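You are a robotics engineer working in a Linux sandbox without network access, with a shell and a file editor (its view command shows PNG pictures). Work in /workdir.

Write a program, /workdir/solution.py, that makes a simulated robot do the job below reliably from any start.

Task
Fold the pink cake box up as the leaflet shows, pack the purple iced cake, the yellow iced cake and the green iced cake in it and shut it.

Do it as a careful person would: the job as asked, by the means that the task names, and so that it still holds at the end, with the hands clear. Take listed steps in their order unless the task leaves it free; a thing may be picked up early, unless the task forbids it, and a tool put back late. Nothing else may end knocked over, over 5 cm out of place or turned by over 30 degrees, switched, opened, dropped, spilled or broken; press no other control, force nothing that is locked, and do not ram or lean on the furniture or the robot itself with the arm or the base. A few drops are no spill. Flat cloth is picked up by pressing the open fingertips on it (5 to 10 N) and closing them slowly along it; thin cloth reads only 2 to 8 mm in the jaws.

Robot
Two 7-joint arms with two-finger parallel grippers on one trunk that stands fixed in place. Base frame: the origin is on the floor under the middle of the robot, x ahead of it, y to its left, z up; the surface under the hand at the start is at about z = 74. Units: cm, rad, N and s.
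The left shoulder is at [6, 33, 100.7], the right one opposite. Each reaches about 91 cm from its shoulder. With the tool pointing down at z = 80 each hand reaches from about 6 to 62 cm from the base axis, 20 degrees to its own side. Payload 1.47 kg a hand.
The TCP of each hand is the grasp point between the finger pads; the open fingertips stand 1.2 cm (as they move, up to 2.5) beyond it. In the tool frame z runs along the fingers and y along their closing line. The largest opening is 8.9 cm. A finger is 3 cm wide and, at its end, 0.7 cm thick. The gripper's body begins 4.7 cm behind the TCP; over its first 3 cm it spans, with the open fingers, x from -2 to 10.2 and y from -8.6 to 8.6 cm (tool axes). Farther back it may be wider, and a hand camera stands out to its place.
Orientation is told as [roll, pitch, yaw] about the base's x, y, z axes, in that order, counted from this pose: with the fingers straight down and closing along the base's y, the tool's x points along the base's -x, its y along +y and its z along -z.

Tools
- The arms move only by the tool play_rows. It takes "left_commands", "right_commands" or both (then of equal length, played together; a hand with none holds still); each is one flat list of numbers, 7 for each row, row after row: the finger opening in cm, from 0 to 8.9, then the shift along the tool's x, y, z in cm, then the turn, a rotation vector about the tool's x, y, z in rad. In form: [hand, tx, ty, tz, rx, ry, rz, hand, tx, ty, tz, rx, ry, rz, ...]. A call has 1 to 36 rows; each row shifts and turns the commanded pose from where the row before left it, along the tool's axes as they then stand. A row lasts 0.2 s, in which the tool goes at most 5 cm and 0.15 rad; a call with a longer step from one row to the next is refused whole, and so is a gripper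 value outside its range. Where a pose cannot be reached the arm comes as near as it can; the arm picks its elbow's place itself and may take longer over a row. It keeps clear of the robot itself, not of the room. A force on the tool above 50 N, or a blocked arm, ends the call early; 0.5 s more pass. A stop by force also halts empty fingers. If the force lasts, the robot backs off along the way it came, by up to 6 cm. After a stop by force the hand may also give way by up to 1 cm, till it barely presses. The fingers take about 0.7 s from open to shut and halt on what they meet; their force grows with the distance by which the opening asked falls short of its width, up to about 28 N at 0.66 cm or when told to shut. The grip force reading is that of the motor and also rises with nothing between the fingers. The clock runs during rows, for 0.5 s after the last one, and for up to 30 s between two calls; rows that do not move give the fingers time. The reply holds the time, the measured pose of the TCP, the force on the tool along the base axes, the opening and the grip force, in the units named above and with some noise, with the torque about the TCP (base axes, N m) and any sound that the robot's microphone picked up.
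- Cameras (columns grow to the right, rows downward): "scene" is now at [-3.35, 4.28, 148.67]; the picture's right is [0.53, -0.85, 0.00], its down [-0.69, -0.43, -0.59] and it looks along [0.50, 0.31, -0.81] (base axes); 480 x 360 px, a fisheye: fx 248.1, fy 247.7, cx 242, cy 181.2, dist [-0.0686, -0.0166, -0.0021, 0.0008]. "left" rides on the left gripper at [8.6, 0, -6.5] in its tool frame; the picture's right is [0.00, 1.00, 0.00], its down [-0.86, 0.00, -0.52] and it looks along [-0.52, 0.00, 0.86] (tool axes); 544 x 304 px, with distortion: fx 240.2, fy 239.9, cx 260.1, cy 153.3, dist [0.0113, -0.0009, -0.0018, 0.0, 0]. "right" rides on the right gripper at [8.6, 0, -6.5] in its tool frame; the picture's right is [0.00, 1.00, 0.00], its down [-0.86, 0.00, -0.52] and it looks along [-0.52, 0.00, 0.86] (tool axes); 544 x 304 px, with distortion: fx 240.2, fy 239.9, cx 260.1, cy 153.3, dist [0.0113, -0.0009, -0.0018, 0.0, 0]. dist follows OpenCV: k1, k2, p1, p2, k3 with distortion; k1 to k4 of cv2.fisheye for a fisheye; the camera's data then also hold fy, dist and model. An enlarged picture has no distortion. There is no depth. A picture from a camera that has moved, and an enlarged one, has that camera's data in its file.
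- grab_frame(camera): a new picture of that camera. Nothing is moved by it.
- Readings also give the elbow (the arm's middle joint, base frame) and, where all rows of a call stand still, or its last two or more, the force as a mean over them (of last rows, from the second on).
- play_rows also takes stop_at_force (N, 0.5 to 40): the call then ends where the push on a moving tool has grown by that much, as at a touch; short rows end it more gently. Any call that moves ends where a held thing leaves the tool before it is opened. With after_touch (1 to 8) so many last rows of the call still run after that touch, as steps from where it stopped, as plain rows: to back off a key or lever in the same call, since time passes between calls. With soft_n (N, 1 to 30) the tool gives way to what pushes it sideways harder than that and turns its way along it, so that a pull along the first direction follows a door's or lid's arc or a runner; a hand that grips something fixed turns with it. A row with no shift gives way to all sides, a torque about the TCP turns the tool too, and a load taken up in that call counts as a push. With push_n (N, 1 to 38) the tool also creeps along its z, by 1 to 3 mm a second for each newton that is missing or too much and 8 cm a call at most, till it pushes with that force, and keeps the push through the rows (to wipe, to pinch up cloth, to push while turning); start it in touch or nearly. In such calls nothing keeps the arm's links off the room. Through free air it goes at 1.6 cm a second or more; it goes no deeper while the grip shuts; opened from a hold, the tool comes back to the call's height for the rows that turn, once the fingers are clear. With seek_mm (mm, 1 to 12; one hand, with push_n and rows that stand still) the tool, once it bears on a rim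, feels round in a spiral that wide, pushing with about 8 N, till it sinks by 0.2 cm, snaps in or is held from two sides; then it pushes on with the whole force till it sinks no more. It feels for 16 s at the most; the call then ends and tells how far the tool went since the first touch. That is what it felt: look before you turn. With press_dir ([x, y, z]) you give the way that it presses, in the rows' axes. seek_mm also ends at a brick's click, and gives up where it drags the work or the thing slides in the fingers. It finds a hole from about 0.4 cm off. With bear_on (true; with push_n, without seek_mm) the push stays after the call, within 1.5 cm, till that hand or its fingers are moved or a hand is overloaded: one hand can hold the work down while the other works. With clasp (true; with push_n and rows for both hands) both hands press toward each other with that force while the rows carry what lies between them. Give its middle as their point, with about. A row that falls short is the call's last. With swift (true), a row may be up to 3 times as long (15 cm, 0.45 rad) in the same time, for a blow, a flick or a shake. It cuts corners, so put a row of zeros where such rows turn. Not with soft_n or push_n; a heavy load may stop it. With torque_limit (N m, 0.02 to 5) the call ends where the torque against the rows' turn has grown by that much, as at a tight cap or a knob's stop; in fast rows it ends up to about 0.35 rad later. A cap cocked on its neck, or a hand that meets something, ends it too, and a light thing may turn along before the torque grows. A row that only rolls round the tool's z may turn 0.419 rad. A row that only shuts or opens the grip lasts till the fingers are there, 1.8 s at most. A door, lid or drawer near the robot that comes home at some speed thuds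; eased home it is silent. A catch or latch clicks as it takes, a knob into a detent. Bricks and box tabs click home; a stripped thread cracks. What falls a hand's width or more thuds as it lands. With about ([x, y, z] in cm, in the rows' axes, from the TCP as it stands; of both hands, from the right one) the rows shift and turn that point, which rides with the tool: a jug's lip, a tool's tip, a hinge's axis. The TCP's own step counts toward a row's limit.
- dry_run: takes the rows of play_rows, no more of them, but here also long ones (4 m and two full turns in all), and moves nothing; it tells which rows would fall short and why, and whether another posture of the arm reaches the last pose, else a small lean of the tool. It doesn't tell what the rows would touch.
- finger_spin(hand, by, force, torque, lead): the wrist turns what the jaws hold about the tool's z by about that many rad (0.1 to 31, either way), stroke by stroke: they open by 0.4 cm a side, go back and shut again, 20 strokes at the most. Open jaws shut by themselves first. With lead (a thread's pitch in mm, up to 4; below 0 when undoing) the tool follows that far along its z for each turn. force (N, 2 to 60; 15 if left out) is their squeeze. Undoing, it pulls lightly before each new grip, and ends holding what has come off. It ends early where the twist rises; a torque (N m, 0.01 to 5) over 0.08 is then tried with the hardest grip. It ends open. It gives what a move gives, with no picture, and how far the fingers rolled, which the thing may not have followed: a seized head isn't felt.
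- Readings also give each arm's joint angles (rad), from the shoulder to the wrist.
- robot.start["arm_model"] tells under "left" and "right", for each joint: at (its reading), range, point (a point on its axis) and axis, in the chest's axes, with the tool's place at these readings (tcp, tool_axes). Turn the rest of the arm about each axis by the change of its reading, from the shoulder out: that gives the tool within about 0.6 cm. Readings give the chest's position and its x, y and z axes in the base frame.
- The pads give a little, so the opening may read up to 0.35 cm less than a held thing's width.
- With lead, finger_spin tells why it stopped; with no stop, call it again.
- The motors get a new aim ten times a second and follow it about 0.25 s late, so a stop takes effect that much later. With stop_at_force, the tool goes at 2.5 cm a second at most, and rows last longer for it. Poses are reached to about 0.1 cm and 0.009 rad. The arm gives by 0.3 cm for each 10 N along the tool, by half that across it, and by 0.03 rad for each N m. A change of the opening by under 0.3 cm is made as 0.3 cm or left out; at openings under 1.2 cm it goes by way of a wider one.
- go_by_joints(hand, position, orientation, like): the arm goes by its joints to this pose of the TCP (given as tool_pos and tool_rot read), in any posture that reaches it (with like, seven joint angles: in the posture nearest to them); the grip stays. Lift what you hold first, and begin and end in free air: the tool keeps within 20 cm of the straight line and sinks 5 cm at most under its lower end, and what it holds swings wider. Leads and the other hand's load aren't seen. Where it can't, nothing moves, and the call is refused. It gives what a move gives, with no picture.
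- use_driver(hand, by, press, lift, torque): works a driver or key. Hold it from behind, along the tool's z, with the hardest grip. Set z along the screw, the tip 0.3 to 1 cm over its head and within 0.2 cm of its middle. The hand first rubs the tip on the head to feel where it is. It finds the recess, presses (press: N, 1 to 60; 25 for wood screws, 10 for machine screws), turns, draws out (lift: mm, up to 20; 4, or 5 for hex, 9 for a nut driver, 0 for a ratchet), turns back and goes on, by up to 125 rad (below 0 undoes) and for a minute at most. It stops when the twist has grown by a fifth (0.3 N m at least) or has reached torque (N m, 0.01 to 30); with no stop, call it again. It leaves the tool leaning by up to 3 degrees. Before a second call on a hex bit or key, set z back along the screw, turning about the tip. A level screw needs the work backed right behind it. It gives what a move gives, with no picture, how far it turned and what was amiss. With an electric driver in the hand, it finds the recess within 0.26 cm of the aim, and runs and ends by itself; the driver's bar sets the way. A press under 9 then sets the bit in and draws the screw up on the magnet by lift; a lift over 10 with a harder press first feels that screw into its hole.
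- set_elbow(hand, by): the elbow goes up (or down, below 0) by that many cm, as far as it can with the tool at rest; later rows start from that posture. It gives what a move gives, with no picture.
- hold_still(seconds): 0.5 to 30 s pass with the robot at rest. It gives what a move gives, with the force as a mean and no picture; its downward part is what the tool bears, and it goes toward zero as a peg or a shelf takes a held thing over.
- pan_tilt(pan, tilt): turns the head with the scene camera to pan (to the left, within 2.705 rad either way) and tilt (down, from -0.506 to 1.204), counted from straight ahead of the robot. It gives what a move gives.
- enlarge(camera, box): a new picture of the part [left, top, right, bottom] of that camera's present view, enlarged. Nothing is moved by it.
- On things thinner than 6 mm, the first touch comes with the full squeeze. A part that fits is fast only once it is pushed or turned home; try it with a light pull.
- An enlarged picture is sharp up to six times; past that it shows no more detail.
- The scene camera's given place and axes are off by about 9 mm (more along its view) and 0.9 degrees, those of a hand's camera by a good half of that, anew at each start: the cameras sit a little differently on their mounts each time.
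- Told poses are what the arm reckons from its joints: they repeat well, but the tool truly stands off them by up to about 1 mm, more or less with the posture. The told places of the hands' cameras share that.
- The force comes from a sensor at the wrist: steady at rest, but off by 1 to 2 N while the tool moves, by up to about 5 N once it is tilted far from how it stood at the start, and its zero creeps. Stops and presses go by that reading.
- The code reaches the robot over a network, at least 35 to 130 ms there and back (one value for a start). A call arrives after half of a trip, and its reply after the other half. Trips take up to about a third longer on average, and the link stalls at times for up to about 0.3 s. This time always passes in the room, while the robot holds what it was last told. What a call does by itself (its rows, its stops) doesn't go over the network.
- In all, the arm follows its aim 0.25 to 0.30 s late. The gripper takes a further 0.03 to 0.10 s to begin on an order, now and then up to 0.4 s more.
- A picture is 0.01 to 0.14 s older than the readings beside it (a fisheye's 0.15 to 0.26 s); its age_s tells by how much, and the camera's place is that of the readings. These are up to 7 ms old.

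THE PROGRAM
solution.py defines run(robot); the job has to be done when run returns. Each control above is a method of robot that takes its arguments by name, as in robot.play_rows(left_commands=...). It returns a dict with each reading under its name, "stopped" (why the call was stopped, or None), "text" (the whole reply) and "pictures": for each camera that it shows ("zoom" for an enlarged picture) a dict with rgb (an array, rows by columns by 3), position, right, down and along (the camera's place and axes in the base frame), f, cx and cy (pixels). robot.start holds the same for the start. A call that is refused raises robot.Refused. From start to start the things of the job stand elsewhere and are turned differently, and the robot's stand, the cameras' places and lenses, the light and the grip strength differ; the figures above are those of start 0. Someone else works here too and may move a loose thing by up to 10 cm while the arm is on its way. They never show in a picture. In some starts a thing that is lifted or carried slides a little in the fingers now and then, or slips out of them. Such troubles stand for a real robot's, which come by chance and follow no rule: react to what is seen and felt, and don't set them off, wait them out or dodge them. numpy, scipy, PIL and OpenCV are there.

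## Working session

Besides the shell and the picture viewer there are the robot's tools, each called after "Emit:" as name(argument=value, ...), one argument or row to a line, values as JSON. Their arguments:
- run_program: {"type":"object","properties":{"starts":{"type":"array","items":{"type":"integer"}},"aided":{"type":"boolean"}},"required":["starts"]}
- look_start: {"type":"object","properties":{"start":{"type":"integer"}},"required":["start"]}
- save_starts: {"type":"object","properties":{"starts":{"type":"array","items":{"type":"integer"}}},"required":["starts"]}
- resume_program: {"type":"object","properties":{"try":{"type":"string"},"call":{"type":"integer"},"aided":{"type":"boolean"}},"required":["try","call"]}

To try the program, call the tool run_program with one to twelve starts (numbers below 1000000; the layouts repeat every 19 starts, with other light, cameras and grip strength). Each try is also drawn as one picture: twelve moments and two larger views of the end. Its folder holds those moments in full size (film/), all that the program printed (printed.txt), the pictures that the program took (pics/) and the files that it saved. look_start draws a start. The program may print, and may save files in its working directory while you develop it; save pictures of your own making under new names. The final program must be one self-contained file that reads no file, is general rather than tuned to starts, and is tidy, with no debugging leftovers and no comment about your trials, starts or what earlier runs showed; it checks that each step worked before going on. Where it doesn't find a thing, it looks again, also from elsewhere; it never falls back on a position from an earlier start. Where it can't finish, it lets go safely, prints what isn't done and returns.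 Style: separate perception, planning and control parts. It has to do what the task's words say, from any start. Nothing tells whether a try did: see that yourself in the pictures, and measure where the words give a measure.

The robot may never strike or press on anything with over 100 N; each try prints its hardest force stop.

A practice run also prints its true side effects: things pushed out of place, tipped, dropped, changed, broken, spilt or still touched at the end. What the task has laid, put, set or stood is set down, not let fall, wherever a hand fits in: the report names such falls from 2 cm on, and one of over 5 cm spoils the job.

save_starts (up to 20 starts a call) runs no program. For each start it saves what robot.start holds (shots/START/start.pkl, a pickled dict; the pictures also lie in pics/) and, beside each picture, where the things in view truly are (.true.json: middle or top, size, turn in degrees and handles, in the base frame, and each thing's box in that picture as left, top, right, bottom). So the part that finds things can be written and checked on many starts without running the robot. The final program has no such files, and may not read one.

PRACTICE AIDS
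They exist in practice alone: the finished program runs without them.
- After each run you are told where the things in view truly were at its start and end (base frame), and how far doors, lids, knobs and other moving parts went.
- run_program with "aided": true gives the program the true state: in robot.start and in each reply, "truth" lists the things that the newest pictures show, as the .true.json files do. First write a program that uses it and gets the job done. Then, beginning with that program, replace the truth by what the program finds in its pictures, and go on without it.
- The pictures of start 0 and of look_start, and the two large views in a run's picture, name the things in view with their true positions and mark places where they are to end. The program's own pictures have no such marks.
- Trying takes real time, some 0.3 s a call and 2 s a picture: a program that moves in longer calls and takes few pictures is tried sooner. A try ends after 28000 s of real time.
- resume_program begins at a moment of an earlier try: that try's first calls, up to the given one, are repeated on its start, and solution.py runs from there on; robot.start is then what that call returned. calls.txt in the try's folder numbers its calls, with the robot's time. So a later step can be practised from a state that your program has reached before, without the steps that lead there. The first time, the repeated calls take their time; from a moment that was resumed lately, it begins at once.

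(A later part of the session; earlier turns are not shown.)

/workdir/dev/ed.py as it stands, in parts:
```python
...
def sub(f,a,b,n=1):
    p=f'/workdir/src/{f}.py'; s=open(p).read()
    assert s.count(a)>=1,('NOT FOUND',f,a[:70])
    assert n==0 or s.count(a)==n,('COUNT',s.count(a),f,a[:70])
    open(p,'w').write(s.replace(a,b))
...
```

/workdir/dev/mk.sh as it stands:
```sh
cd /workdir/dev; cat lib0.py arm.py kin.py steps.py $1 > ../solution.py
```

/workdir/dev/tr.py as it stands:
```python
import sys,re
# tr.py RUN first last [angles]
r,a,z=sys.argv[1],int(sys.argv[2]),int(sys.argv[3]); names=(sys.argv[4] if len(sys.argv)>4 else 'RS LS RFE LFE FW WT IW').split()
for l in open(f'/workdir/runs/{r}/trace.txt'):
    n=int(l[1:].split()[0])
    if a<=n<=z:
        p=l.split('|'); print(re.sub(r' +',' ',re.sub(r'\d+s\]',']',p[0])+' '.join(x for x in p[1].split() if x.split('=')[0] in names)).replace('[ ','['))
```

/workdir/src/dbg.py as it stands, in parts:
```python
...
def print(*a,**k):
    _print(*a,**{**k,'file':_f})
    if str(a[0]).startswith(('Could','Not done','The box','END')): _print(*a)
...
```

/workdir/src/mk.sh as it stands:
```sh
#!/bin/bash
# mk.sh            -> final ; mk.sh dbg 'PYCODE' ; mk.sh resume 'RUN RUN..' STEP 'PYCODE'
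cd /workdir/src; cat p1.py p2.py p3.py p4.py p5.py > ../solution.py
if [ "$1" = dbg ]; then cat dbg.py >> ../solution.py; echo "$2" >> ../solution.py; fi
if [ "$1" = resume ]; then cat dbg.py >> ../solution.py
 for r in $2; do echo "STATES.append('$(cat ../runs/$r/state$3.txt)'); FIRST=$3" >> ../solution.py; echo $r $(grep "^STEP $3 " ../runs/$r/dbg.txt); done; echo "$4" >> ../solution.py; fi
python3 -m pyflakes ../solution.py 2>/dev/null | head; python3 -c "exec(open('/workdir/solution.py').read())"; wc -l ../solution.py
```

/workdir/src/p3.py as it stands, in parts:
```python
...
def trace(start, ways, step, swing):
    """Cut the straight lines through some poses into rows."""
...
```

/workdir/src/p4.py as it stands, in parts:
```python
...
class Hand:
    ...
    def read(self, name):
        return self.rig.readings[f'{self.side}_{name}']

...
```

```bash
cd /workdir && sed -n 1,290p src/p5.py
```

```text
# ======================================================================================================
# The job
# ======================================================================================================

class Job:
    ATTEMPTS = 6

    def __init__(self, robot):
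        self.box = Box(Frame(45, 15, NOMINAL_TABLE))
        self.rig = Rig(robot, self.box)
        self.left, self.right = self.rig.hands[LEFT], self.rig.hands[RIGHT]
        self.table = self.goal = self.hold = None
        self.cakes = {}

    def steps(self):
        def folds(*names):
            return [(f'fold the {name}', self.fold, name) for name in names]

        return [('find the blank and the cakes', self.survey),
                ('slide the blank into place', self.place_blank),
                *folds('near side', 'far side', 'far back ear', 'near back ear', 'far front ear', 'near front ear'),
                ('raise the front wall', self.raise_front_wall),
                ('roll the inner wall over the ears', self.roll_inner_wall),
                *folds('near wing', 'far wing', 'flap'),
                ('raise the back wall', self.raise_back_wall),
                *[(f'pack the {colour} cake', self.pack, colour) for colour in CAKES],
                ('shut the lid', self.shut_lid)]

    def run(self):
        steps = self.steps()
        while steps and self.persist(*steps[0]):
            steps.pop(0)
        print('Not done: ' + ', '.join(step[0] for step in steps) if steps else 'The box is folded, packed and shut.')

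    def persist(self, title, action, *arguments):
        for _ in range(self.ATTEMPTS):
            try:
                action(*arguments)
                return True
            except Trouble as trouble:
                print(f'Could not {title}: {trouble}')
                self.stand_clear()
        return False

    # -------------------------------------------------------------------------------- hands at rest

    def other(self, hand):
        return self.left if hand is self.right else self.right

    def rest(self, hand):
        x, y, z = self.box.frame.to_world(MIDDLE)
        y = min(y + 25, self.rig.wall - 12) if hand is self.left else y - 33
        hand.jump(self.rig.local(vec(np.clip(x - 3, 36, 46), y, z + 18), stance(-180)))

    def pin(self, hold):
        """Have the box held down in that way; returns the free hand."""
        holder = self.rig.hands[hold.side]
        if self.hold is not hold:
            self.unpin()
            self.rest(self.other(holder))
            holder.jump(Pose(hold.spot + 12 * UP, hold.rot, 0))
            self.locate(self.left, self.right)
            self.hold = hold
            holder.hold_down(hold)
        return self.other(holder)

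    def unpin(self):
        if self.hold:
            holder = self.rig.hands[self.hold.side]
            self.rest(self.other(holder))
            self.hold = None
            holder.let_up()

    def stand_clear(self):
        """After trouble: let go of everything and draw both hands back."""
        first = self.other(self.rig.hands[self.hold.side]) if self.hold else self.left
        self.hold = None
        for hand in (first, self.other(first)):
            with suppress(Trouble):
                hand.withdraw()

    # ------------------------------------------------------------------------------------- looking

    def close_up(self):
        return self.rig.zoom(np.concatenate([slab[0] for slab in self.box.slabs().values()]))

    def locate(self, *hands):
        """Bring the box's frame up to date, from the head camera and these hands' cameras."""
        def fits(reaches):
            for _ in range(3):
                before = self.box.frame
                share, length = fit_box(self.box, pictures, reaches=reaches)
                if self.box.frame.distance(before) < 0.4:
                    break
            return share > (0.4 if self.box.frame.distance(known) < 0.6 else 0.6) and length > 25

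        pictures, known = [hand.look() for hand in hands] + [self.close_up()], self.box.frame
        if not fits((1.2, 0.5, 0.3)):
            self.box.frame, _ = search_box(self.rig.look(SCENE), self.box)
            pictures[-1] = self.close_up()
            if not fits((2.5, 1.2, 0.5, 0.3)):
                self.box.frame = known
                raise Trouble('the box is not where it was, and is not to be seen')
        return pictures

    def measure(self, name, pictures, lowest, highest):
        angle = measure_crease(self.box, pictures, name, lowest, highest)
        self.box.set_angle(name, angle)
        return angle

    def views(self, hand, *spots):
        """A picture for each (shift in y from the blank's middle, bearing of the camera)."""
        pictures = []
        for shift, bearing in spots:
            target = self.box.frame.to_world(MIDDLE) + (0, shift, 0)
            hand.jump(self.rig.local(*view_pose(target, bearing, 25, hand.arm.shoulder)))
            pictures.append(hand.look())
        return pictures

    def calibrate(self, pictures):
        for picture in pictures:
            learn_cast(picture, self.box)
        share, length = fit_box(self.box, pictures, True, (3.5, 2, 1, 0.5, 0.3))
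        if share < 0.75 or length < 150:
            raise Trouble('the pictures of the blank do not agree')

    def see_cake(self, colour, pictures, near, reach):
        """Note where the cake is; ovals that lie in front of the box's panels are print."""
        found = []
        for picture in pictures:
            for cake in find_cakes(picture, colour, near, reach):
                pixel = picture.project(cake.centre + ICING_HIGH * UP)[None, None]
                if self.in_tray(cake) or not covered(silhouette(picture, self.box), pixel).any():
                    found.append(cake)
        if found:
            self.cakes[colour] = min(found, key=lambda cake: cake.misfit)
        return bool(found)

    def in_tray(self, cake):
        return bool(np.all(np.abs(self.box.frame.to_local(cake.centre)[:2]) < (HALF_WIDTH - 1.5, HALF_DEPTH - 1.5)))

    def search_cake(self, colour, pictures=()):
        """Look for a cake all over the table: with the head camera first, then with the hands' cameras."""
        middle = self.box.frame.to_world(MIDDLE)
        if self.see_cake(colour, [*pictures, self.rig.look(SCENE)], middle, 48):
            return
        for hand, shift in ((self.left, 25), (self.right, -25), (self.left, 12), (self.right, -10)):
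            target = vec(middle[0], min(middle[1] + shift, self.rig.wall - 14), middle[2])
            hand.jump(self.rig.local(*view_pose(target, 0, 29, hand.arm.shoulder)))
            pictures = [hand.look(), self.rig.look(SCENE)]
            self.rest(hand)
            if self.see_cake(colour, pictures, middle, 48):
                return
        raise Trouble(f'the {colour} cake is not to be seen')

    # ------------------------------------------------------------------------------- getting ready

    def find_blank(self):
        for pan in (0.25, 0.7, -0.2):
            self.rig.call('pan_tilt', pan=pan, tilt=0.95)
            self.rig.wait(0.5)
            picture = self.rig.look(SCENE)
            self.box.frame, score = search_box(picture, self.box)
            if score > 0.55:
                fit_box(self.box, [picture], reaches=(2, 1))
                return
            self.right.jump(self.rig.local(vec(40, -35, NOMINAL_TABLE + 28), stance(-180)))
        raise Trouble('the blank is not to be seen')

    def survey(self):
        """Find the blank, feel the table's height, calibrate the cameras on the blank and map the table."""
        self.find_blank()
        self.rest(self.right)
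        self.left.jump(self.rig.local(self.box.frame.to_world(MIDDLE + 14 * UP), stance(-180), 0))
        self.left.touch(Pose(MIDDLE + 2.5 * UP), 5)
        touched = self.box.frame.to_world(self.left.pose(measured=True).tip)
        self.box.frame.origin[2] = touched[2] - 2 * HALF - 0.05
        self.left.shift(0, 0, 14)
        pictures = self.views(self.left, (0, 0), (0, -90), (16, -90)) + [self.rig.look(SCENE)]
        pictures += self.views(self.left, (-3, 90))
        self.calibrate(pictures + [self.close_up()])
        if np.any(np.abs(self.box.frame.to_local(touched) - MIDDLE) > (7.5, 19, 1)):
            raise Trouble('the blank has moved')
        self.map_table(pictures)
        self.rest(self.left)
        pictures += self.views(self.right, (-8, 0), (-6, -90)) + [self.rig.look(SCENE)]
        self.rest(self.right)
        pictures += [self.rig.look(SCENE), self.close_up()]
        self.calibrate(pictures)
        for colour in CAKES:
            self.search_cake(colour, pictures)
        self.map_table(pictures)
        self.goal = work_frame(self.table, self.box.frame.origin[2])

    def map_table(self, pictures):
        for colour in CAKES:
            self.see_cake(colour, pictures, self.box.frame.to_world(MIDDLE), 48)
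        self.table = Table(pictures, self.box, self.cakes.values())
        self.rig.wall = self.table.wall

    def place_blank(self):
        """Move the cakes out of the way, and slide the blank stroke by stroke to where it is folded."""
        for _ in range(12):
            self.rest(self.left)
            self.rest(self.right)
            self.locate(self.left, self.right)
            frames = slide_path(self.box.frame, self.goal, self.table)
            pictures = [self.rig.look(SCENE)]
            for colour in CAKES:
                self.see_cake(colour, pictures, self.box.frame.to_world(MIDDLE), 48)
            in_the_way = [colour for colour in CAKES if not out_of_the_way(self.cakes[colour].centre, frames)]
            if in_the_way:
                for colour in in_the_way:
                    hand = self.hand_for(colour)
                    self.take(colour, hand)
                    self.park(colour, hand, frames)
            elif norm(self.box.frame.origin - self.goal.origin) > 1.2 or abs(wrap(self.box.frame.yaw)) > 4:
                self.slide(first_stroke(frames))
            else:
                pictures = self.views(self.left, (0, -90), (0, 90))
                self.rest(self.left)
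                pictures += self.views(self.right, (-5, 180), (-5, 0))
                self.rest(self.right)
                return self.calibrate(pictures + [self.close_up()])
        raise Trouble('the blank does not get there')

    def slide(self, frames):
        """Press on the blank with a fingertip of each hand and take it through these frames."""
        spots = slide_spots(frames, self.rig.wall)
        paths = {hand: slide_poses(frames, spots[side], hand.arm.shoulder) for side, hand in self.rig.hands.items()}
        for hand, (first, *_) in paths.items():
            hand.jump(self.rig.local(first.tip + 10 * UP, first.rot, 0))
        self.locate(self.left, self.right)
        if self.box.frame.distance(frames[0]) > 1.5:
            return
        for hand, path in paths.items():
            hand.touch(self.rig.local(path[0].tip + 1.5 * UP), 1.8)
            height = hand.pose().tip[2] - 0.3
            paths[hand] = [self.rig.local(pose.tip + height * UP, pose.rot) for pose in path]
        self.rig.move(paths)
        self.rig.move({hand: [Pose(path[-1].tip + 7 * UP)] for hand, path in paths.items()})
        self.box.frame = frames[-1]

    # ---------------------------------------------------------------------------------------- cakes

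    def hand_for(self, colour):
        middle = self.box.frame.to_world(MIDDLE)
        return self.left if self.cakes[colour].centre[1] > middle[1] else self.right

    def surroundings(self, colour, hand):
        others = [cake for other, cake in self.cakes.items() if other != colour]
        return Surroundings(self.table, hand.arm.shoulder, self.box, others)

    def take(self, colour, hand):
        """Look at the cake from just above it, grip it gently and lift it."""
        for _ in range(6):
            expected = self.cakes[colour]
            grasp = self.surroundings(colour, hand).grasp(expected)
            hand.jump(self.rig.local(*grasp.at(expected.centre + 8.5 * UP)))
            if not self.see_cake(colour, [hand.look()], expected.centre, 15):
                self.rest(hand)
                self.search_cake(colour)
                continue
            foot, twist = self.cakes[colour].centre, wrap(self.cakes[colour].yaw - expected.yaw, -90, 180)
            if norm(foot - expected.centre) > 1.5 or abs(twist) > 20:
                continue
            grasp = grasp._replace(yaw=grasp.yaw + twist)
            if not self.reach_round(colour, hand, grasp):
                hand.shift(0, 0, 8.5)
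                continue
            hand.move(Pose(gap=grasp.shut), STAY, STAY, STAY)
            hand.grasp = grasp
            hand.shift(0, 0, OVER_WALL if self.in_tray(self.cakes[colour]) else CARRY, step=1.5)
            return self.check_held(colour, hand)
        raise Trouble(f'the {colour} cake does not keep still')

    def reach_round(self, colour, hand, grasp):
        """Lower the open fingers round the cake for as long as it is seen in its place."""
        foot = self.cakes[colour].centre
        hand.move(self.rig.local(*grasp.at(foot + 2.5 * UP)), step=2)
        if not shows_cake(hand.look(), colour, foot):
            return False
        hand.come_down(self.rig.local(*grasp.at(foot)), force=2.5)
        return shows_cake(hand.look(), colour, foot)

    def check_held(self, colour, hand):
        squeeze, picture = hand.read('gripper_force'), hand.look()
        squeeze = max(squeeze, hand.read('gripper_force'))
```

```bash
cd /workdir && sed -n 290,560p src/p5.py; cat dev/logs.py dev/ed.py
```

```text
        squeeze = max(squeeze, hand.read('gripper_force'))
        if squeeze < 0.4 or not shows_cake(picture, colour, self.box.frame.to_world(hand.foot())):
            raise Slipped(f'the {colour} cake is not in the hand')

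    def set_down(self, colour, hand, foot):
        """Lower the cake to that place in the box's frame, let go, and see that it stands there."""
        self.check_held(colour, hand)
        hand.carry(foot - 0.1 * UP, step=1.2)
        grasp, hand.grasp = hand.grasp, None
        hand.move(Pose(gap=grasp.shut + 1.6), STAY, STAY, Pose(foot + 9 * UP))
        self.cakes[colour] = self.cakes[colour]._replace(centre=self.box.frame.to_world(foot * (1, 1, 0)))
        if not shows_cake(hand.look(), colour, self.box.frame.to_world(foot)):
            raise Slipped(f'the {colour} cake is not where it was put')

    def park(self, colour, hand, frames):
        """Set the held cake down out of the way."""
        spot = self.surroundings(colour, hand).parking_spot(self.cakes[colour], hand.grasp, frames)
        foot = self.box.frame.to_local(spot)
        hand.carry(foot + hand.foot()[2] * UP)
        self.set_down(colour, hand, foot)

    def pack(self, colour):
        for hand in (self.left, self.right):
            self.rest(hand)
        self.locate(self.right)
        self.search_cake(colour)
        hand, slot, cake = self.hand_for(colour), SLOTS[CAKES.index(colour)], self.cakes[colour]
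        askew = abs(wrap(cake.yaw - self.box.frame.yaw - 90, -90, 180))
        if np.all(np.abs(self.box.frame.to_local(cake.centre) - slot) < (0.4, 1.5, 1)) and askew < 12:
            return
        self.take(colour, hand)
        if not hand.grasp.fits_tray:
            self.park(colour, hand, [self.box.frame])
            self.take(colour, hand)
        if not hand.grasp.fits_tray:
            raise Trouble('there is no room to take it by its ends')
        route = route_to_slot(hand.foot(), slot, hand.side)
        hand.carry(*route[:2])
        hand.jump(hand.pose()._replace(rot=stance(-180)))
        hand.carry(*route[2:])
        self.set_down(colour, hand, slot)
        hand.move(*[Pose(point * (1, 1, 0) + 12 * UP) for point in route[:0:-1]])

    # -------------------------------------------------------------------------------------- folding

    def fold(self, name):
        """Fold a side, ear, wing or the flap; bend it further if it springs back too far."""
        fold, is_ear = FOLDS[name], name.endswith('ear')
        hand, bend = self.pin(fold.hold), fold.bend
        for _ in range(2):
            (self.sweep_ear if is_ear else self.bend_over)(hand, name, fold._replace(bend=bend))
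            self.box.set_angle(name, 0.58 * bend)
            angle = self.check_fold(hand, name)
            if angle >= fold.least:
                return
            bend += 6
        raise Trouble(f'it stands at {angle:.0f} degrees')

    def check_fold(self, hand, name):
        ears = [ear for ear, panel in PANELS.items() if panel.parent == name]
        for ear in ears:
            self.box.set_angle(ear, -20)
        pictures = self.locate(hand)
        angle = self.measure(name, pictures, -60 if name.endswith('ear') else 0, 106)
        for ear in ears:
            self.measure(ear, pictures, -60, 30)
        return angle

    def prise(self, hand, lever, start, push, stages, back):
        """Raise a panel that lies flat or nearly, by the pad's friction on its edge, and let it sink back."""
        length, rise = lever.length, lever.length * sin(start)
        edge = length * cos(start) - 0.18 * rise
        idle = hand.touch(lever.at(length + 0.7, 0.7), 1.3, force=2)
        ground = lever.place(hand.pose(measured=True))[1] - 0.05
        hand.move(lever.at(length + 0.7, ground), lever.at(edge - 0.6, ground), step=0.4)
        lever.hinge = lever.hinge + lever.outward * np.clip(lever.place(hand.pose(True))[0] + 0.15 - edge, -0.3, 0.3)
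        radius, angle = length + lever.place(hand.pose())[0] - edge, start

        def on_arc(r, a):
            return lever.at(r * cos(a) - 0.18 * rise, ground + r * sin(a) - rise + 0.02 * np.clip(a - start, 0, 12))

        for stage in (stage for stage in stages if stage > start):
            felt = (hand.force() - idle) @ (lever.outward * cos(angle) + UP * sin(angle))
            if felt < 2:
                raise Trouble('the edge slipped off the pad')
            radius -= np.clip((push - felt) / 16, -0.4, 0.4)
            hand.move(*[on_arc(radius, a) for a in np.linspace(angle, stage, 4)])
            angle = stage
        sinking = [on_arc(radius + (length - 0.1 - radius) * t ** 3, angle + (max(back, start) - angle) * t)
                   for t in np.linspace(0.1, 1, 10)]
        hand.move(*sinking, lever.at(length + 0.7, max(length * sin(back) - rise, ground + 0.15)),
                  lever.at(length + 0.7, ground + 0.15), step=0.6)

    def reach_for(self, hand, lever, name):
        """Bring the hand over a panel's edge and look; returns the angle at which the panel stands."""
        hand.jump(lever.at(lever.length + 0.7, 10))
        pictures = self.locate(hand)
        if name not in self.box.loose:
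            self.box.set_angle(name, 0)
            return 0
        return self.measure(name, pictures, 0, 120)

    def bend_over(self, hand, name, fold):
        lever = Lever(name, fold.yaw)
        length, start = lever.length, self.reach_for(hand, lever, name)
        if start < 22:
            self.prise(hand, lever, start, 9 if name == 'flap' else 11, (6, 16, 30, 45, 60), 30)
        else:
            hand.move(lever.at(length + 0.7, 0.5))
        aim = fold.bend + 4
        hand.move(*[lever.under_edge(a) for a in range(20, 81, 10)],
                  *[lever.on_face(a) for a in np.linspace(90, aim, 8)], step=0.8)
        for _ in range(5):
            out, up = lever.place(hand.pose(measured=True))
            lacking = fold.bend - wrap(heading(out, up - HALF), -90) - 0.5
            if lacking < 1.5 or norm(hand.force()) > 25:
                break
            aim += min(8, 1.3 * lacking)
            hand.move(lever.on_face(aim), step=0.3)
        self.rig.wait(fold.dwell)
        sprung = 0.6 * fold.bend
        hand.move(*[lever.on_face(a) for a in np.linspace(aim, sprung, 7)],
                  *[lever.at(length * cos(sprung) + 0.4, up) for up in (length + 0.3, 10)], step=0.8)

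    def sweep_ear(self, hand, name, fold):
        def at(angle, gap=0, up=0):
            return ear_pose(name, fold.yaw, angle, gap, up)

        start = min(-35, self.box.angles[name] - 12)
        hand.jump(at(start, 0.6, 9))
        self.locate(hand)
        hand.move(at(start, 0.6))
        hand.move(*[at(a) for a in np.linspace(start, fold.bend, 14)], step=1.2)
        self.rig.wait(fold.dwell)
        hand.move(*[at(a) for a in np.linspace(fold.bend, 80, 6)], at(80, up=9), step=1.5)

    def raise_front_wall(self):
        """Stand the front wall up with the inner wall on top of it; it springs back half way."""
        hand, lever = self.pin(FLOOR_BACK), Lever('front wall', -180, 9.15)
        start = self.reach_for(hand, lever, 'front wall')
        if start < 6:
            self.prise(hand, lever, start, 8.5, (4, 12, 22), 2)
        else:
            hand.move(lever.at(lever.length + 0.7, 0.5))
        ways = [lever.under_edge(a, np.interp(a, (40, 61), (0.3, 1)), np.interp(a, (30, 50), (0.55, 0)))
                for a in range(2, 81, 6)] + [lever.on_face(86), lever.on_face(92)]
        hand.move(*ways, STAY, STAY, step=0.8)
        hand.move(*ways[:7:-1], lever.at(6.9, 6.5), lever.at(6.9, 12), step=1)
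        self.box.set_angle('front wall', 43)
        angle = self.measure('front wall', self.locate(hand), 0, 100)
        if angle < 30:
            raise Trouble(f'it stands at {angle:.0f} degrees')

    def square_sides(self, hand):
        """Nudge both sides upright, so that their ears lie low enough for the inner wall to pass."""
        for sign in (1, -1):
            above, beside, against = [Pose(vec(sign * x, -3, z), stance(-270), 0)
                                      for x, z in ((10.9, 11), (10.9, 3.7), (9.05, 3.7))]
            hand.jump(above)
            hand.move(beside)
            hand.move(against, *[STAY] * 5, beside, step=0.6)
            hand.move(above)

    def roll_inner_wall(self):
        """Tip the inner wall over the ears, straddle the wall and squeeze until the tabs click into the floor."""
        hand = self.pin(FLOOR_BACK)
        self.square_sides(hand)
        above, *approach = regaining_wall() if 'inner wall' in self.box.loose else pushing_over()
        hand.jump(above, may_flip=False)
        self.locate(hand)
        hand.move(approach[0])
        hand.move(*approach[1:5], step=0.6)
        self.box.set_angle('wall top', 45)
        self.box.set_angle('inner wall', 55)
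        for way in approach[5:] + [straddle(89, 130, 2.55, 2.9), straddle(89, 145, 2.46, 2.8)]:
            hand.move(way, step=0.4, swing=0.06)
            if norm(hand.force()) > 20:
                raise Trouble('the wall jams')
        hand.move(squeeze(2.8, 1.3), STAY, squeeze(2.2, 1.3), STAY, STAY, squeeze(1.6, 1.7), STAY, STAY, step=0.4)
        for height in (2.1, 2.3, 2.5, 2.7):
            hand.move(squeeze(0.9, height)._replace(gap=0), *[STAY] * 5, step=0.4)
            if hand.read('grip_width') < 1.02:
                break
        hand.move(*[STAY] * 8, push_n=28)
        hand.shift(0, 0, 1, step=0.5)
        hand.move(Pose(gap=3), STAY, squeeze(3, 11), step=1)
        if self.rig.clicks < 2:
            raise Trouble('the tabs did not click home')
        for name, angle in TRAY.items():
            self.box.set_angle(name, angle, loose=False)

    def raise_back_wall(self):
        """With the tray held by its front wall, lift the lid by its flap and push the back wall upright."""
        self.unpin()
        left, right = self.left, self.right
        right.jump(Pose(vec(0, -6.33, 12), stance(-180), 3))
        left.jump(Pose(vec(0, 24, 12), stance(-180), 3.6))
        self.locate(left, right)
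        right.move(Pose(vec(0, -6.33, 12)), Pose(vec(0, -6.33, 2)), Pose(gap=0.9), Pose(gap=0), STAY, STAY)
        left.move(Pose(vec(0, 24, 12)), Pose(vec(0, 24, 1.6)))
        left.move(Pose(vec(0, 23.25, 1.6), gap=0), STAY, STAY, STAY, step=0.3)
        lifted = [lifting_flap(angle) for angle in range(0, 49, 6)]
        left.move(*lifted, *lifted[:1:-1], step=1.5)
        tip = left.pose().tip
        left.move(Pose(tip + (0, 0.4, 0), gap=3.6), STAY, Pose(tip + (0, 0.5, 5)))
        left.move(Pose(vec(0, 26.5, 11), stance(-180, 15, 90), 0), Pose(vec(0, 26.5, 2.5), stance(-180, 20, 90)),
                  Pose(vec(0, 24, 0.9), stance(-180, 28, 90)))
        pushes = [pushing_lid(wall, wall / 8) for wall in range(10, 91, 5)]
        left.move(*pushes, pushing_lid(90, 15), pushing_lid(90, 20), step=1.2)
        self.rig.wait(8)
        left.move(*pushes[:6:-1], Pose(vec(0, 22, 13), stance(-180, 30, 90)), Pose(vec(0, 26, 20), stance(-180)), step=1.2)
        right.move(Pose(gap=3), STAY, Pose(vec(0, -6.33, 12)))
        self.box.set_angle('back wall', 46)
        self.box.set_angle('lid', 6)
        angle = self.measure('back wall', self.locate(right), 0, 100)
        if angle < 30:
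            raise Trouble(f'it stands at {angle:.0f} degrees')

    def shut_lid(self):
        """Swing the lid over, bend its flap in behind the inner wall and press the lid home."""
        left, right = self.left, self.right
        self.rest(left)
        right.jump(Pose(vec(0, -8, 12), stance(-180)))
        self.locate(right)
        wall_top = vec(0, -6.15, WALL + 2 * HALF + 0.57)
        right.jump(Pose(wall_top + (0, -2, 8), stance(-180, 62, -90), 0))
        right.touch(Pose(wall_top + 0.6 * UP), 1.5)
        right.press(8, -0.3 * UP)
        left.move(Pose(vec(0, 26, 18), gap=0), Pose(vec(0, 23, 13), stance(-180, 30, 90)), pushing_lid(38, 5),
                  *[pushing_lid(wall, wall / 8) for wall in range(45, 91, 5)],
                  *[pushing_lid(90, lid, np.interp(lid, (15, 60), (10.4, 6.7))) for lid in range(15, 61, 5)], step=1.5)
        tip = right.pose().tip
        right.move(Pose(tip + (0, 0, 0.6)), Pose(tip + (0, -0.5, 1.1)), Pose(tip + (0, -3.5, 1.1)), step=0.4)
        right.update_aim(True)
        right.move(guiding_flap(60, 60, 2.4, 1.2), step=1)
        right.move(*[guiding_flap(60, *at) for at in ((62, 2.9), (80, 2.7), (95, 2.5), (108, 2.4))], step=0.6)
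        stages = np.linspace((60, 108, 2.4), (77, 112, 1.3), 8)
        self.rig.move({left: [pushing_lid(90, lid, 6.7) for lid, _, _ in stages],
                       right: [guiding_flap(*stage) for stage in stages]})
        tip = right.pose().tip
        right.move(Pose(tip + (0, -3, 1)), Pose(tip + (0, -6, 6)), step=1.5)
        for lid in (81, 85, 89, 92):
            left.move(pushing_lid(90, lid, 6.7), step=0.4)
            if norm(left.force()) > 14:
                raise Trouble('the lid jams')
        self.rig.wait(3)
        left.shift(0, 3, 8, step=1)
        self.rest(left)
        right.jump(Pose(vec(0, -14, 16), stance(-180)))
        self.rig.wait(3)
        for name, angle in SHUT.items():
            self.box.set_angle(name, angle)
        angle = self.measure('lid', self.locate(right), 30, 100)
        if angle < 84:
            raise Trouble(f'it stands at {angle:.0f} degrees')
        self.rest(right)


def run(robot):
    Job(robot).run()
import pickle,glob,sys,time
exec(''.join(open(f'/workdir/src/p{i}.py').read() for i in (1,2,3)))
np.set_printoptions(precision=2,suppress=True,linewidth=200)
def entries(pattern,kind=None):
    for f in sorted(glob.glob(f'/workdir/runs/{pattern}/**/log.pkl',recursive=True)):
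        for e in pickle.load(open(f,'rb')):
            if kind in (None,e['kind']): e['run']=f.split('/')[3]; yield e
def unpack(e):
    box=Box(Frame(*e['frame'])); box.angles=dict(e['angles']); box.loose=set(e['loose']); cams={}; pics=[]
    for name,cast,err,d in e['pics']:
        c=cams.setdefault(name,Camera(name)); c.cast,c.error=cast.copy(),err.copy()
        pics.append(Picture({**d,'rgb':cv2.imdecode(d['rgb'],1)},c))
    return box,pics
def tile(ims,cols,w,out='/tmp/a.png',labels=None):
    ims=[cv2.resize(np.clip(i,0,255).astype('u1'),(w,int(w*i.shape[0]/i.shape[1])),interpolation=cv2.INTER_AREA if i.shape[1]>w else cv2.INTER_CUBIC) for i in ims]; h=max(i.shape[0] for i in ims)
    ims=[np.pad(i,((0,h-i.shape[0]),(0,0),(0,0))) for i in ims]
    for i,l in zip(ims,labels or []): cv2.putText(i,l,(3,12),0,0.42,(255,255,0))
    while len(ims)%cols: ims.append(ims[0]*0)
    cv2.imwrite(out,np.vstack([np.hstack(ims[i:i+cols]) for i in range(0,len(ims),cols)])[...,::-1])
import sys
def sub(f,a,b,n=1):
    p=f'/workdir/src/{f}.py'; s=open(p).read()
    assert s.count(a)>=1,('NOT FOUND',f,a[:70])
    assert n==0 or s.count(a)==n,('COUNT',s.count(a),f,a[:70])
    open(p,'w').write(s.replace(a,b))
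def between(f,a,z,b):
    p=f'/workdir/src/{f}.py'; s=open(p).read(); i=s.index(a); j=s.index(z,i+1) if z else len(s)
    open(p,'w').write(s[:i]+b+s[j:])
```

```bash
cd /workdir && cat > /tmp/e1.py <<'EOF'
exec(open('/workdir/dev/ed.py').read())
sub('p5',"((10.9, 11), (10.9, 3.7), (9.05, 3.7))","((10.9, 11), (10.9, 3.95), (9.05, 3.95))")
sub('p5',"push_n=28","push_n=36")
EOF
python3 /tmp/e1.py; src/mk.sh; cat /tmp/s3.py; python3 dev/d.py '058_start10' 14 15 full | head -60; python3 dev/tr.py 058_start15 80 95
```

```text
1646 ../solution.py
exec(open('/workdir/dev/logs.py').read())
ims=[];lab=[]
for e in entries('058_start10','cake'):
    if e['n'] in (571,572,575,600,668) or 570<e['n']<574:
        box,ps=unpack(e)
        for p in ps:
            print(e['n'],p.camera.name,p.eye,find_cakes(p,'purple',e['near'],e['reach']))
            g=plan_view(vec(60.9,4,73.9+1.7),9,9,.1); rgb=p.colours_at(g)
            ims+= [p.rgb,np.hstack([rgb*1.5,np.repeat(icing_mask(rgb,'purple')[...,None],3,2)*255])]; lab+=[str(e['n']),'']
tile(ims,4,350,labels=lab)
##### 058_start10
STEP 14 [538 946s] pack the purple cake
   fit [543 951s] rs 0.92/238 at [47.98 2.83 73.88] 0.8 err [-0.12 0.03] -0.2
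   cake [548 956s] purple 1 [44.81 37.37] 33 0.09 err [-0.29 0.07] -1 0
   share [551 959s] purple 1 [ 0.29 -0.07 1.32] 34.0 0 [0.0, 0.1]
   share [554 962s] purple 1 [ 0.29 -0.07 1.32] 34.0 0 [0.0, 0.0]
   share [558 966s] purple 1 [ 0.09 -0.17 1.52] 34.0 0 [0.9, 0.1]
   STOP [561 975s] stopped in row 15 (left hand): the held thing left the tool
   Could not pack the purple cake: stopped in row 15 (left hand): the held thing left the tool
   fit [570 988s] rs 0.88/228 at [47.99 2.87 73.88] 0.8 err [-0.11 0.07] -0.2
   cake [575 994s] purple 1 NONE [60.9, 4.0, 75.2]
   cake [580 1001s] purple 1 NONE [60.9, 4.0, 75.2]
   cake [585 1008s] purple 1 NONE [60.9, 4.0, 75.2]
   cake [590 1014s] purple 1 NONE [60.9, 4.0, 75.2]
   cake [595 1020s] purple 1 NONE [60.9, 4.0, 75.2]
   cake [600 1027s] purple 1 [59.92 3.61] 33 0.83 err [-0.98 -0.39] -60 0
   Could not pack the purple cake: the purple cake does not keep still
   fit [607 1036s] rs 0.88/227 at [48.03 2.86 73.88] 0.9 err [-0.07 0.06] -0.1
   cake [611 1040s] purple 1 NONE [60.9, 4.0, 75.2]
   cake [616 1046s] purple 1 NONE [60.9, 4.0, 75.2]
   cake [621 1053s] purple 1 NONE [60.9, 4.0, 75.2]
   cake [626 1060s] purple 1 NONE [60.9, 4.0, 75.2]
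   cake [631 1066s] purple 1 NONE [60.9, 4.0, 75.2]
   cake [636 1072s] purple 1 NONE [60.9, 4.0, 75.2]
   Could not pack the purple cake: the purple cake does not keep still
   fit [643 1078s] rs 0.88/230 at [47.99 2.84 73.88] 1.0 err [-0.11 0.04] -0.0
   cake [647 1082s] purple 1 NONE [60.9, 4.0, 75.2]
   cake [652 1088s] purple 1 NONE [60.9, 4.0, 75.2]
   cake [657 1095s] purple 1 NONE [60.9, 4.0, 75.2]
   cake [662 1101s] purple 1 [59.92 4.03] -30 0.8 err [-0.98 0.03] 57 0
   cake [665 1104s] purple 1 [60.92 3.87] -87 0.1 err [ 0.02 -0.13] 0 0
   cake [668 1108s] purple 1 [60.19 3.63] 51 0.64 err [-0.71 -0.37] -42 0
   Could not pack the purple cake: the purple cake does not keep still
   = RS=90 LS=90 RFE=90 LFE=90 RBE=87 LBE=86 FW=89 WT=81 IW=98 BW=47 LID=7 LW=92 RW=93 FL=65
   Not done: pack the purple cake, pack the yellow cake, pack the green cake, shut the lid
   END [670 1112s] real 1412
[85 ] l 20 [-10.93 8.67 1.57] d [-0.02 -0.01 0.07] g 0.0 22.7 F [-0.24 -0.16 0.3 ] 
[86 ] l 10 [-10.95 8.72 0.31] d [-0.03 0.04 0.61] g 0.0 22.1 F [-0.02 -0.1 0.3 ] 
[87 ] r 20 [10.87 -9.06 1.57] d [-0.02 -0.05 0.07] g 0.0 20.7 F [0.04 -0.31 0.2 ] 
[88 ] r 10 [10.85 -9.05 0.29] d [-0.04 -0.04 0.59] g 0.0 22.4 F [0.18 -0.14 0.4 ] 
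[89 ] l 23 [-6.8 -1.32 0.33] d [-5.65 11.45 0.32] g 0.0 22.3 F [-0.71 -0.47 2.1 ] 
[89 ] r 23 [19.3 -12.54 0. ] d [-7.6 -0.48 0.01] g 0.0 21.1 F [-0.04 -2.24 4.8 ] 
[90 ] l 7 [-6.74 -1.16 4.34] d [0.06 0.16 0.01] g 0.0 22.6 F [0.02 0.1 -0.1 ] 
[91 ] l 3 [-6.73 -1.17 14.32] d [-0.01 0.01 -0.02] g 0.0 22.6 F [0.02 0.1 -0.2 ] 
[92 ] r 7 [19.31 -12.5 3.95] d [0.01 0.04 -0.05] g 0.0 21.1 F [0.29 -0.57 -0.2 ] 
[93 ] r 3 [19.3 -12.45 13.94] d [-0.03 0.05 -0.01] g 0.0 20.8 F [0.18 -0.14 -0.1 ] 
```

```bash
cd /workdir && python3 dev/d.py '058_start15' 1 1 full | head -40; grep -n "^\[8[0-9] \|^\[9[0-9] " runs/058_start15/trace.txt | cut -c1-260 | sed -n 1,20p; ls runs/058_start15; grep -n "^89 \|^ *89" runs/058_start15/calls.txt | cut -c1-400
```

```text
##### 058_start15
STEP 1 [38 59s] slide the blank into place
   fit [45 73s] lrs 0.97/344 at [55.66 18.41 73.99] -78.7 err [0.06 0.01] 0.3
   cake [50 78s] green 1 [68.98 -6.19] -79 0.14 err [-0.02 0.11] -1 0
   share [53 81s] green 1 [ 0.02 -0.11 1.21] -78.0 0 [0.0, 0.0]
   share [56 85s] green 1 [ 0.02 -0.11 1.21] -78.0 0 [0.0, 0.1]
   share [60 89s] green 1 [ 0.02 -0.01 1.51] -78.0 0 [0.1, 1.2]
   share [63 92s] green 1 [0.02 0.05 1.51] -78.0 0 [0.2, 1.1]
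   share [67 97s] green 1 [0.02 0.05 1.21] -78.0 0 [0.0, 0.1]
   fit [74 102s] lrs 0.99/352 at [55.65 18.4 73.99] -78.7 err [0.05 0. ] 0.3
   cake [75 102s] green 1 NONE [69.1, -19.4, 75.2]
   fit [84 114s] lrs 0.94/363 at [55.67 18.39 73.99] -78.7 err [ 0.07 -0.01] 0.3
   STOP [89 133s] stopped in row 11 (right hand): the force on the tool passed its limit at 50 N (the readings are from after the stop)
   Could not slide the blank into place: stopped in row 11 (right hand): the force on the tool passed its limit at 50 N (the readings are from after the stop)
   fit [100 145s] lrs 0.13/45 at [54.13 16.97 73.99] -76.3 err [1.63 3.47] -9.3
   fit [100 145s] lrs 0.12/43 at [54.13 16.94 73.99] -76.3 err [1.63 3.44] -9.3
   fit [102 145s] lrs 1.00/368 at [52.54 13.47 73.99] -67.5 err [ 0.04 -0.03] -0.5
   fit [102 145s] lrs 1.00/368 at [52.54 13.47 73.99] -67.5 err [ 0.04 -0.03] -0.5
   cake [103 145s] green 1 NONE [69.1, -19.4, 75.2]
   fit [110 156s] lrs 0.92/362 at [52.53 13.44 73.99] -67.5 err [ 0.03 -0.06] -0.5
   fit [123 184s] lrs 0.10/33 at [46.35 3.84 73.99] -36.4 err [-1.25 -2.16] 10.6
   fit [123 184s] lrs 0.64/198 at [47.41 5.89 73.99] -45.8 err [-0.19 -0.11] 1.2
   fit [123 184s] lrs 0.92/294 at [47.64 6.01 73.99] -47.0 err [0.04 0.01] -0.0
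   fit [131 191s] lrs 0.90/307 at [47.62 6. 73.99] -46.9 err [0.02 0. ] 0.1
   fit [144 218s] lrs 0.13/49 at [50.15 2.27 73.99] -0.9 err [ 0.25 -1.23] 16.1
   fit [144 218s] lrs 0.13/49 at [50.34 2.16 73.99] -0.8 err [ 0.44 -1.34] 16.2
   fit [146 218s] lrs 0.95/356 at [49.94 3.46 73.99] -17.0 err [ 0.04 -0.04] -0.0
   fit [146 218s] lrs 0.95/356 at [49.94 3.46 73.99] -17.0 err [ 0.04 -0.04] -0.0
   fit [154 228s] lrs 0.87/360 at [49.93 3.46 73.99] -17.0 err [ 0.03 -0.04] -0.0
   fit [167 253s] lrs 0.95/374 at [50. 2.66 73.99] -6.5 err [ 0. -0.04] -0.5
   fit [167 253s] lrs 0.95/374 at [50. 2.66 73.99] -6.5 err [ 0. -0.04] -0.5
   fit [175 261s] lrs 0.91/397 at [49.98 2.63 73.99] -6.5 err [-0.02 -0.07] -0.5
   fit [188 285s] lrs 0.95/377 at [50.01 2.45 73.99] -2.6 err [ 0.01 -0.05] 0.4
   fit [188 285s] lrs 0.95/377 at [50.01 2.45 73.99] -2.6 err [ 0.01 -0.05] 0.4
   fit [206 315s] llrrs 0.96/1025 at [49.98 2.56 73.99] -3.0 err [-0.02 0.06] 0.0
   l [ 0.48 -0.32 -0.76] [-0.07 0.16 0.22 -0.19] [-0.02 -0. ] r [-0.11 -0.88 -0.16] [ 0.43 -0.34 0.84 -0.01] [-0.03 -0.02] s [ 0.93 1.15 -1. ] [ 0.41 0.45 -1.12 0.17] [-0.04 -0.01]
   =
19:[85 120s] l 20 [-10.93   8.67   1.57] d [-0.02 -0.01  0.07] g 0.0 22.7 F [-0.24 -0.16  0.3 ] |  | [ 0.03  0.55  0.01  1.86 -0.01  0.73 -0.32] [25.8, 32.3, 122.89]
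20:[86 123s] l 10 [-10.95   8.72   0.31] d [-0.03  0.04  0.61] g 0.0 22.1 F [-0.02 -0.1   0.3 ] |  | [ 0.03  0.57  0.01  1.86 -0.01  0.71 -0.32] [26.3, 32.27, 122.4]
21:[87 128s] r 20 [10.87 -9.06  1.57] d [-0.02 -0.05  0.07] g 0.0 20.7 F [ 0.04 -0.31  0.2 ] |  | [ 0.73  0.61  0.01  1.76 -0.01  0.78  1.1 ] [21.6, -18.98, 121.81]
22:[88 130s] r 10 [10.85 -9.05  0.29] d [-0.04 -0.04  0.59] g 0.0 22.4 F [ 0.18 -0.14  0.4 ] |  | [ 0.73  0.63  0.01  1.76 -0.01  0.75  1.1 ] [22.0, -18.6, 121.29]
23:[89 133s] l 23 [-6.8  -1.32  0.33] d [-5.65 11.45  0.32] g 0.0 22.3 F [-0.71 -0.47  2.1 ] |  | [ 0.2   0.36 -0.03  2.21  0.01  0.56  0.09] [21.02, 29.98, 126.21]
24:[89 133s] r 23 [ 19.3  -12.54   0.  ] d [-7.6  -0.48  0.01] g 0.0 21.1 F [-0.04 -2.24  4.8 ] |  | [ 0.57  0.45  0.06  2.09 -0.04  0.6   0.74] [20.49, -23.31, 124.81]
25:[90 135s] l 7 [-6.74 -1.16  4.34] d [0.06 0.16 0.01] g 0.0 22.6 F [ 0.02  0.1  -0.1 ] |  | [ 0.2   0.27 -0.03  2.2   0.01  0.67  0.09] [18.69, 30.51, 127.49]
26:[91 137s] l 3 [-6.73 -1.17 14.32] d [-0.01  0.01 -0.02] g 0.0 22.6 F [ 0.02  0.1  -0.2 ] |  | [ 0.2   0.09 -0.03  2.11 -0.    0.94  0.1 ] [13.9, 31.49, 129.41]
27:[92 139s] r 7 [ 19.31 -12.5    3.95] d [ 0.01  0.04 -0.05] g 0.0 21.1 F [ 0.29 -0.57 -0.2 ] |  | [ 0.57  0.36  0.06  2.08 -0.03  0.7   0.73] [18.7, -24.51, 126.18]
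28:[93 140s] r 3 [ 19.3  -12.45  13.94] d [-0.03  0.05 -0.01] g 0.0 20.8 F [ 0.18 -0.14 -0.1 ] |  | [ 0.56  0.2   0.07  1.99 -0.01  0.95  0.72] [15.01, -26.91, 128.4]
calls.txt
dbg.txt
film
film.png
log.pkl
pics
printed.txt
solution.py
state0.txt
state1.txt
state10.txt
state11.txt
state12.txt
state13.txt
state14.txt
state15.txt
state16.txt
state17.txt
state2.txt
state3.txt
state4.txt
state5.txt
state6.txt
state7.txt
state8.txt
state9.txt
trace.txt
89:89 133.2 s play_rows
```

```bash
cd /workdir && python3 /tmp/s3.py
```

```text
571 scene [ -3.13   2.42 149.07] [Cake(centre=array([61.12,  4.12, 73.88]), yaw=np.float64(-85.35867225630116), misfit=np.float64(0.2374533408011166))]
575 right [70.09  4.44 90.94] []
600 right [70.12  4.12 90.91] [Cake(centre=array([59.92,  3.61, 73.88]), yaw=np.float64(33.12636121589176), misfit=np.float64(0.8288180911346448))]
668 right [69.89  3.95 90.98] [Cake(centre=array([60.19,  3.63, 73.88]), yaw=np.float64(50.75711847879003), misfit=np.float64(0.6438044937388463))]
```

View /tmp/a.png

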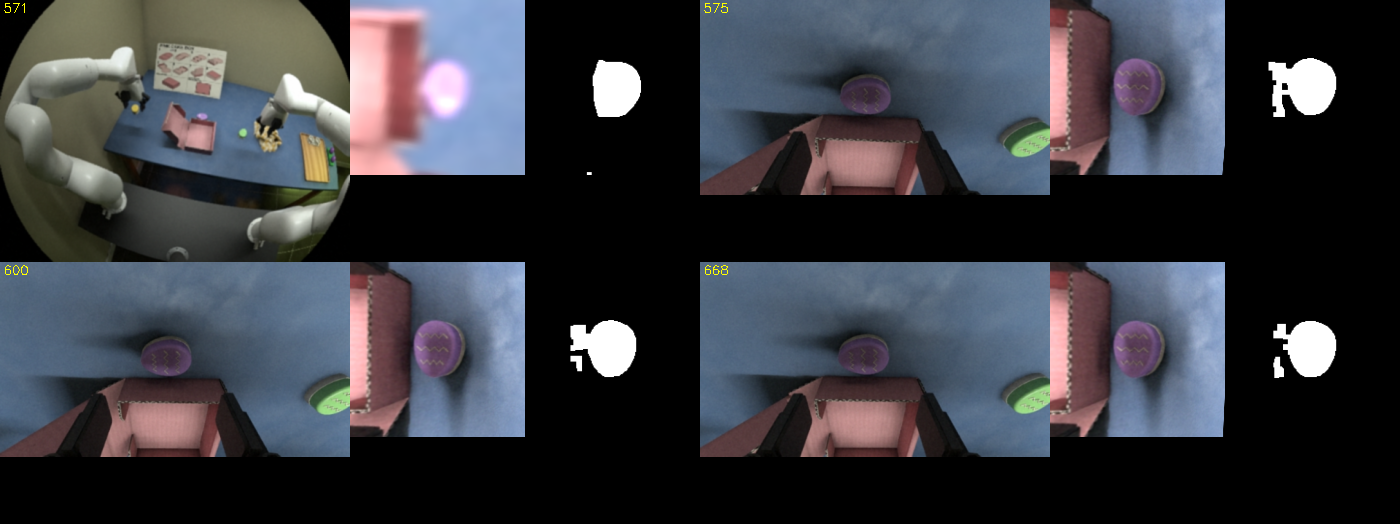

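```bash
cd /workdir && cat > /tmp/sl.py <<'EOF'
import re,glob,sys
for d in sorted(glob.glob('/workdir/runs/'+sys.argv[1])):
    dbg=open(d+'/dbg.txt').read().split('\n')
    a=[int(re.search(r'\[(\d+)',l).group(1)) for l in dbg if l.startswith(('STEP 1 ','STEP 2 '))]
    tr=[l for l in open(d+'/trace.txt') if a[0]<int(re.match(r'\[(\d+)',l).group(1))<a[1]]
    print(d[-12:])
    for l,m in zip(tr,tr[1:]):
        if l.split()[0]==m.split()[0] and float(re.search(r'\] [lr] \d+ \[(.*?)\]',l).group(1).split()[2])<1:
            f=lambda s:(s.split()[3],re.search(r'\] [lr] \d+ (\[.*?\])',s).group(1),re.search(r' d (\[.*?\])',s).group(1),re.search(r' F (\[.*?\])',s).group(1))
            print('  ',l.split()[0],*[re.sub(r'\s+',' ',x) for x in f(l)+f(m)[1:]])
EOF
python3 /tmp/sl.py '058_start1[0-7]'
```

```text
/058_start10
   [90 16 [-0.09 -2.25 0.3 ] [-0.1 0.09 0.26] [2.05 3.06 9.1 ] [-28.11 -1.64 0.07] [-0.07 0.08 0.01] [-0.18 -0.13 -0.3 ]
   [111 22 [ 5.64 -2.56 0.26] [ 0.06 -0.09 0.26] [2.73 2.57 8.4 ] [-21.27 6.23 0.06] [-0.15 0.06 0.03] [-0.08 -0.06 0.7 ]
   [132 8 [ 4.15 24.97 0.31] [-0.1 0.02 0.26] [-3.72 1.59 8.8 ] [ -5.92 -12.36 0.34] [ 0.19 -0. 0.31] [ 2.88 -0.44 5.1 ]
   [153 5 [ 1.21 25.03 0.3 ] [-0.04 -0.01 0.28] [-3.85 0.74 8.5 ] [ -2.58 -13.39 0.35] [0.18 0.08 0.31] [2.42 0.09 4.5 ]
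/058_start11
   [89 19 [ 4.48 -15.02 0.33] [-0.02 -0.04 0.29] [-2.46 0.23 8.8 ] [18.7 2.26 0.28] [ 0.02 -0.12 0.26] [ 1.76 -2.87 8.2 ]
   [112 14 [-9.97 -2.55 0.33] [0.03 0.14 0.3 ] [-0.85 3.11 7.5 ] [17.93 -5.09 0.32] [-0.04 -0.08 0.27] [-1.21 -3.18 7.9 ]
   [133 18 [-14.14 18.09 0.34] [0.11 0.1 0.32] [2.23 2.15 7.2 ] [13.03 -9.56 0.32] [-0.03 -0.1 0.28] [-2.17 -2.65 9.4 ]
   [156 9 [-7.18 22.91 0.32] [0.13 0.09 0.29] [2.38 0.41 6.3 ] [ 4.42 -14.03 0.33] [-0.12 0.01 0.31] [-3.77 -1.36 8.4 ]
   [177 6 [-3.09 24.43 0.33] [0.21 0.01 0.29] [ 2.23 -0.16 5.6 ] [ 1.34 -13.93 0.35] [-0.1 0.07 0.31] [-2.92 -0.92 7. ]
/058_start13
   [89 29 [-0.14 -9.99 0.28] [-0.03 0.02 0.27] [-2.56 3.16 8.3 ] [25.08 2.2 -0.05] [-0.08 0.01 -0. ] [ 0.27 -0.13 0.1 ]
   [112 13 [-8.61 23.44 0.3 ] [0.13 0.14 0.28] [2.92 1.12 6.6 ] [ 10.12 -10.44 0.25] [-0.07 0.04 0.29] [-3.42 -2.08 8.3 ]
   [133 6 [-3.25 24.67 0.32] [0.25 0.04 0.3 ] [2.87 0.41 5.7 ] [ 2.51 -13.57 0.22] [-0.04 0.05 0.27] [-3.55 -0.61 7.2 ]
/058_start14
   [89 17 [-0.82 3.38 0.31] [0.01 0.17 0.28] [-1.81 2.55 8. ] [27.18 5.61 0.02] [ 0.06 0.03 -0. ] [ 0.39 -0.13 0.3 ]
   [112 24 [-5.31 -1.24 0.31] [0. 0.06 0.28] [-3.16 2.36 8.8 ] [20.57 10. 0.27] [ 0.25 -0.12 0.27] [ 1.34 -3.43 8.1 ]
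   [133 7 [-3.36 25.07 0.29] [0.15 0.04 0.28] [ 2.68 -0.25 5.9 ] [ 3.45 -12.91 0.29] [-0.17 0.12 0.3 ] [-3.48 -0.39 7.1 ]
/058_start15
   [89 23 [-6.8 -1.32 0.33] [-5.65 11.45 0.32] [-0.71 -0.47 2.1 ] [ 19.3 -12.54 0. ] [-7.6 -0.48 0.01] [-0.04 -2.24 4.8 ]
   [115 16 [-6.76 -8.24 0.3 ] [-0.02 0.11 0.28] [-1.51 2.9 7.9 ] [ 21.25 -11.02 -0.02] [ 0.06 -0.08 -0.01] [0.3 0.2 0.1]
   [136 19 [-14.33 15.82 0.3 ] [0.11 0.07 0.29] [2.04 2.33 5.7 ] [ 14.28 -10.23 0.27] [0.02 0.01 0.3 ] [-3.21 -3.43 9.5 ]
   [159 9 [-7.4 22.68 0.3 ] [0.2 0.08 0.28] [2.77 0.53 5.4 ] [ 4.23 -14.29 0.28] [-0.08 -0.05 0.3 ] [-4.1 -0.63 7.9 ]
   [180 6 [-3.33 24.43 0.29] [ 0.17 -0.01 0.27] [2.35 0.57 5.2 ] [ 1.36 -13.87 0.26] [-0.12 0.09 0.27] [-3.66 -0.52 7.3 ]
/058_start17
   [89 15 [-3.91 -4.97 0.33] [0.06 0.09 0.3 ] [-0.82 3.49 7.6 ] [24.15 -5.8 0.06] [ 0.06 -0.06 -0. ] [-0.23 0.28 -0.2 ]
   [112 20 [-14.08 16.23 0.33] [0.11 0.12 0.34] [1.92 2.82 6.5 ] [16.2 -7.96 0.35] [ 0.01 -0.07 0.27] [-2.81 -3.13 9.8 ]
   [135 10 [-7.42 22.6 0.33] [0.17 0.04 0.29] [2.81 0.73 5.8 ] [ 5.17 -13.93 0.37] [-0.11 0.02 0.3 ] [-3.48 -1.27 9.1 ]
   [156 6 [-3.14 24.42 0.31] [ 0.14 -0.02 0.3 ] [2.56 0.49 4.9 ] [ 1.67 -13.94 0.36] [-0. 0.02 0.28] [-3.15 0.25 7.3 ]
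```

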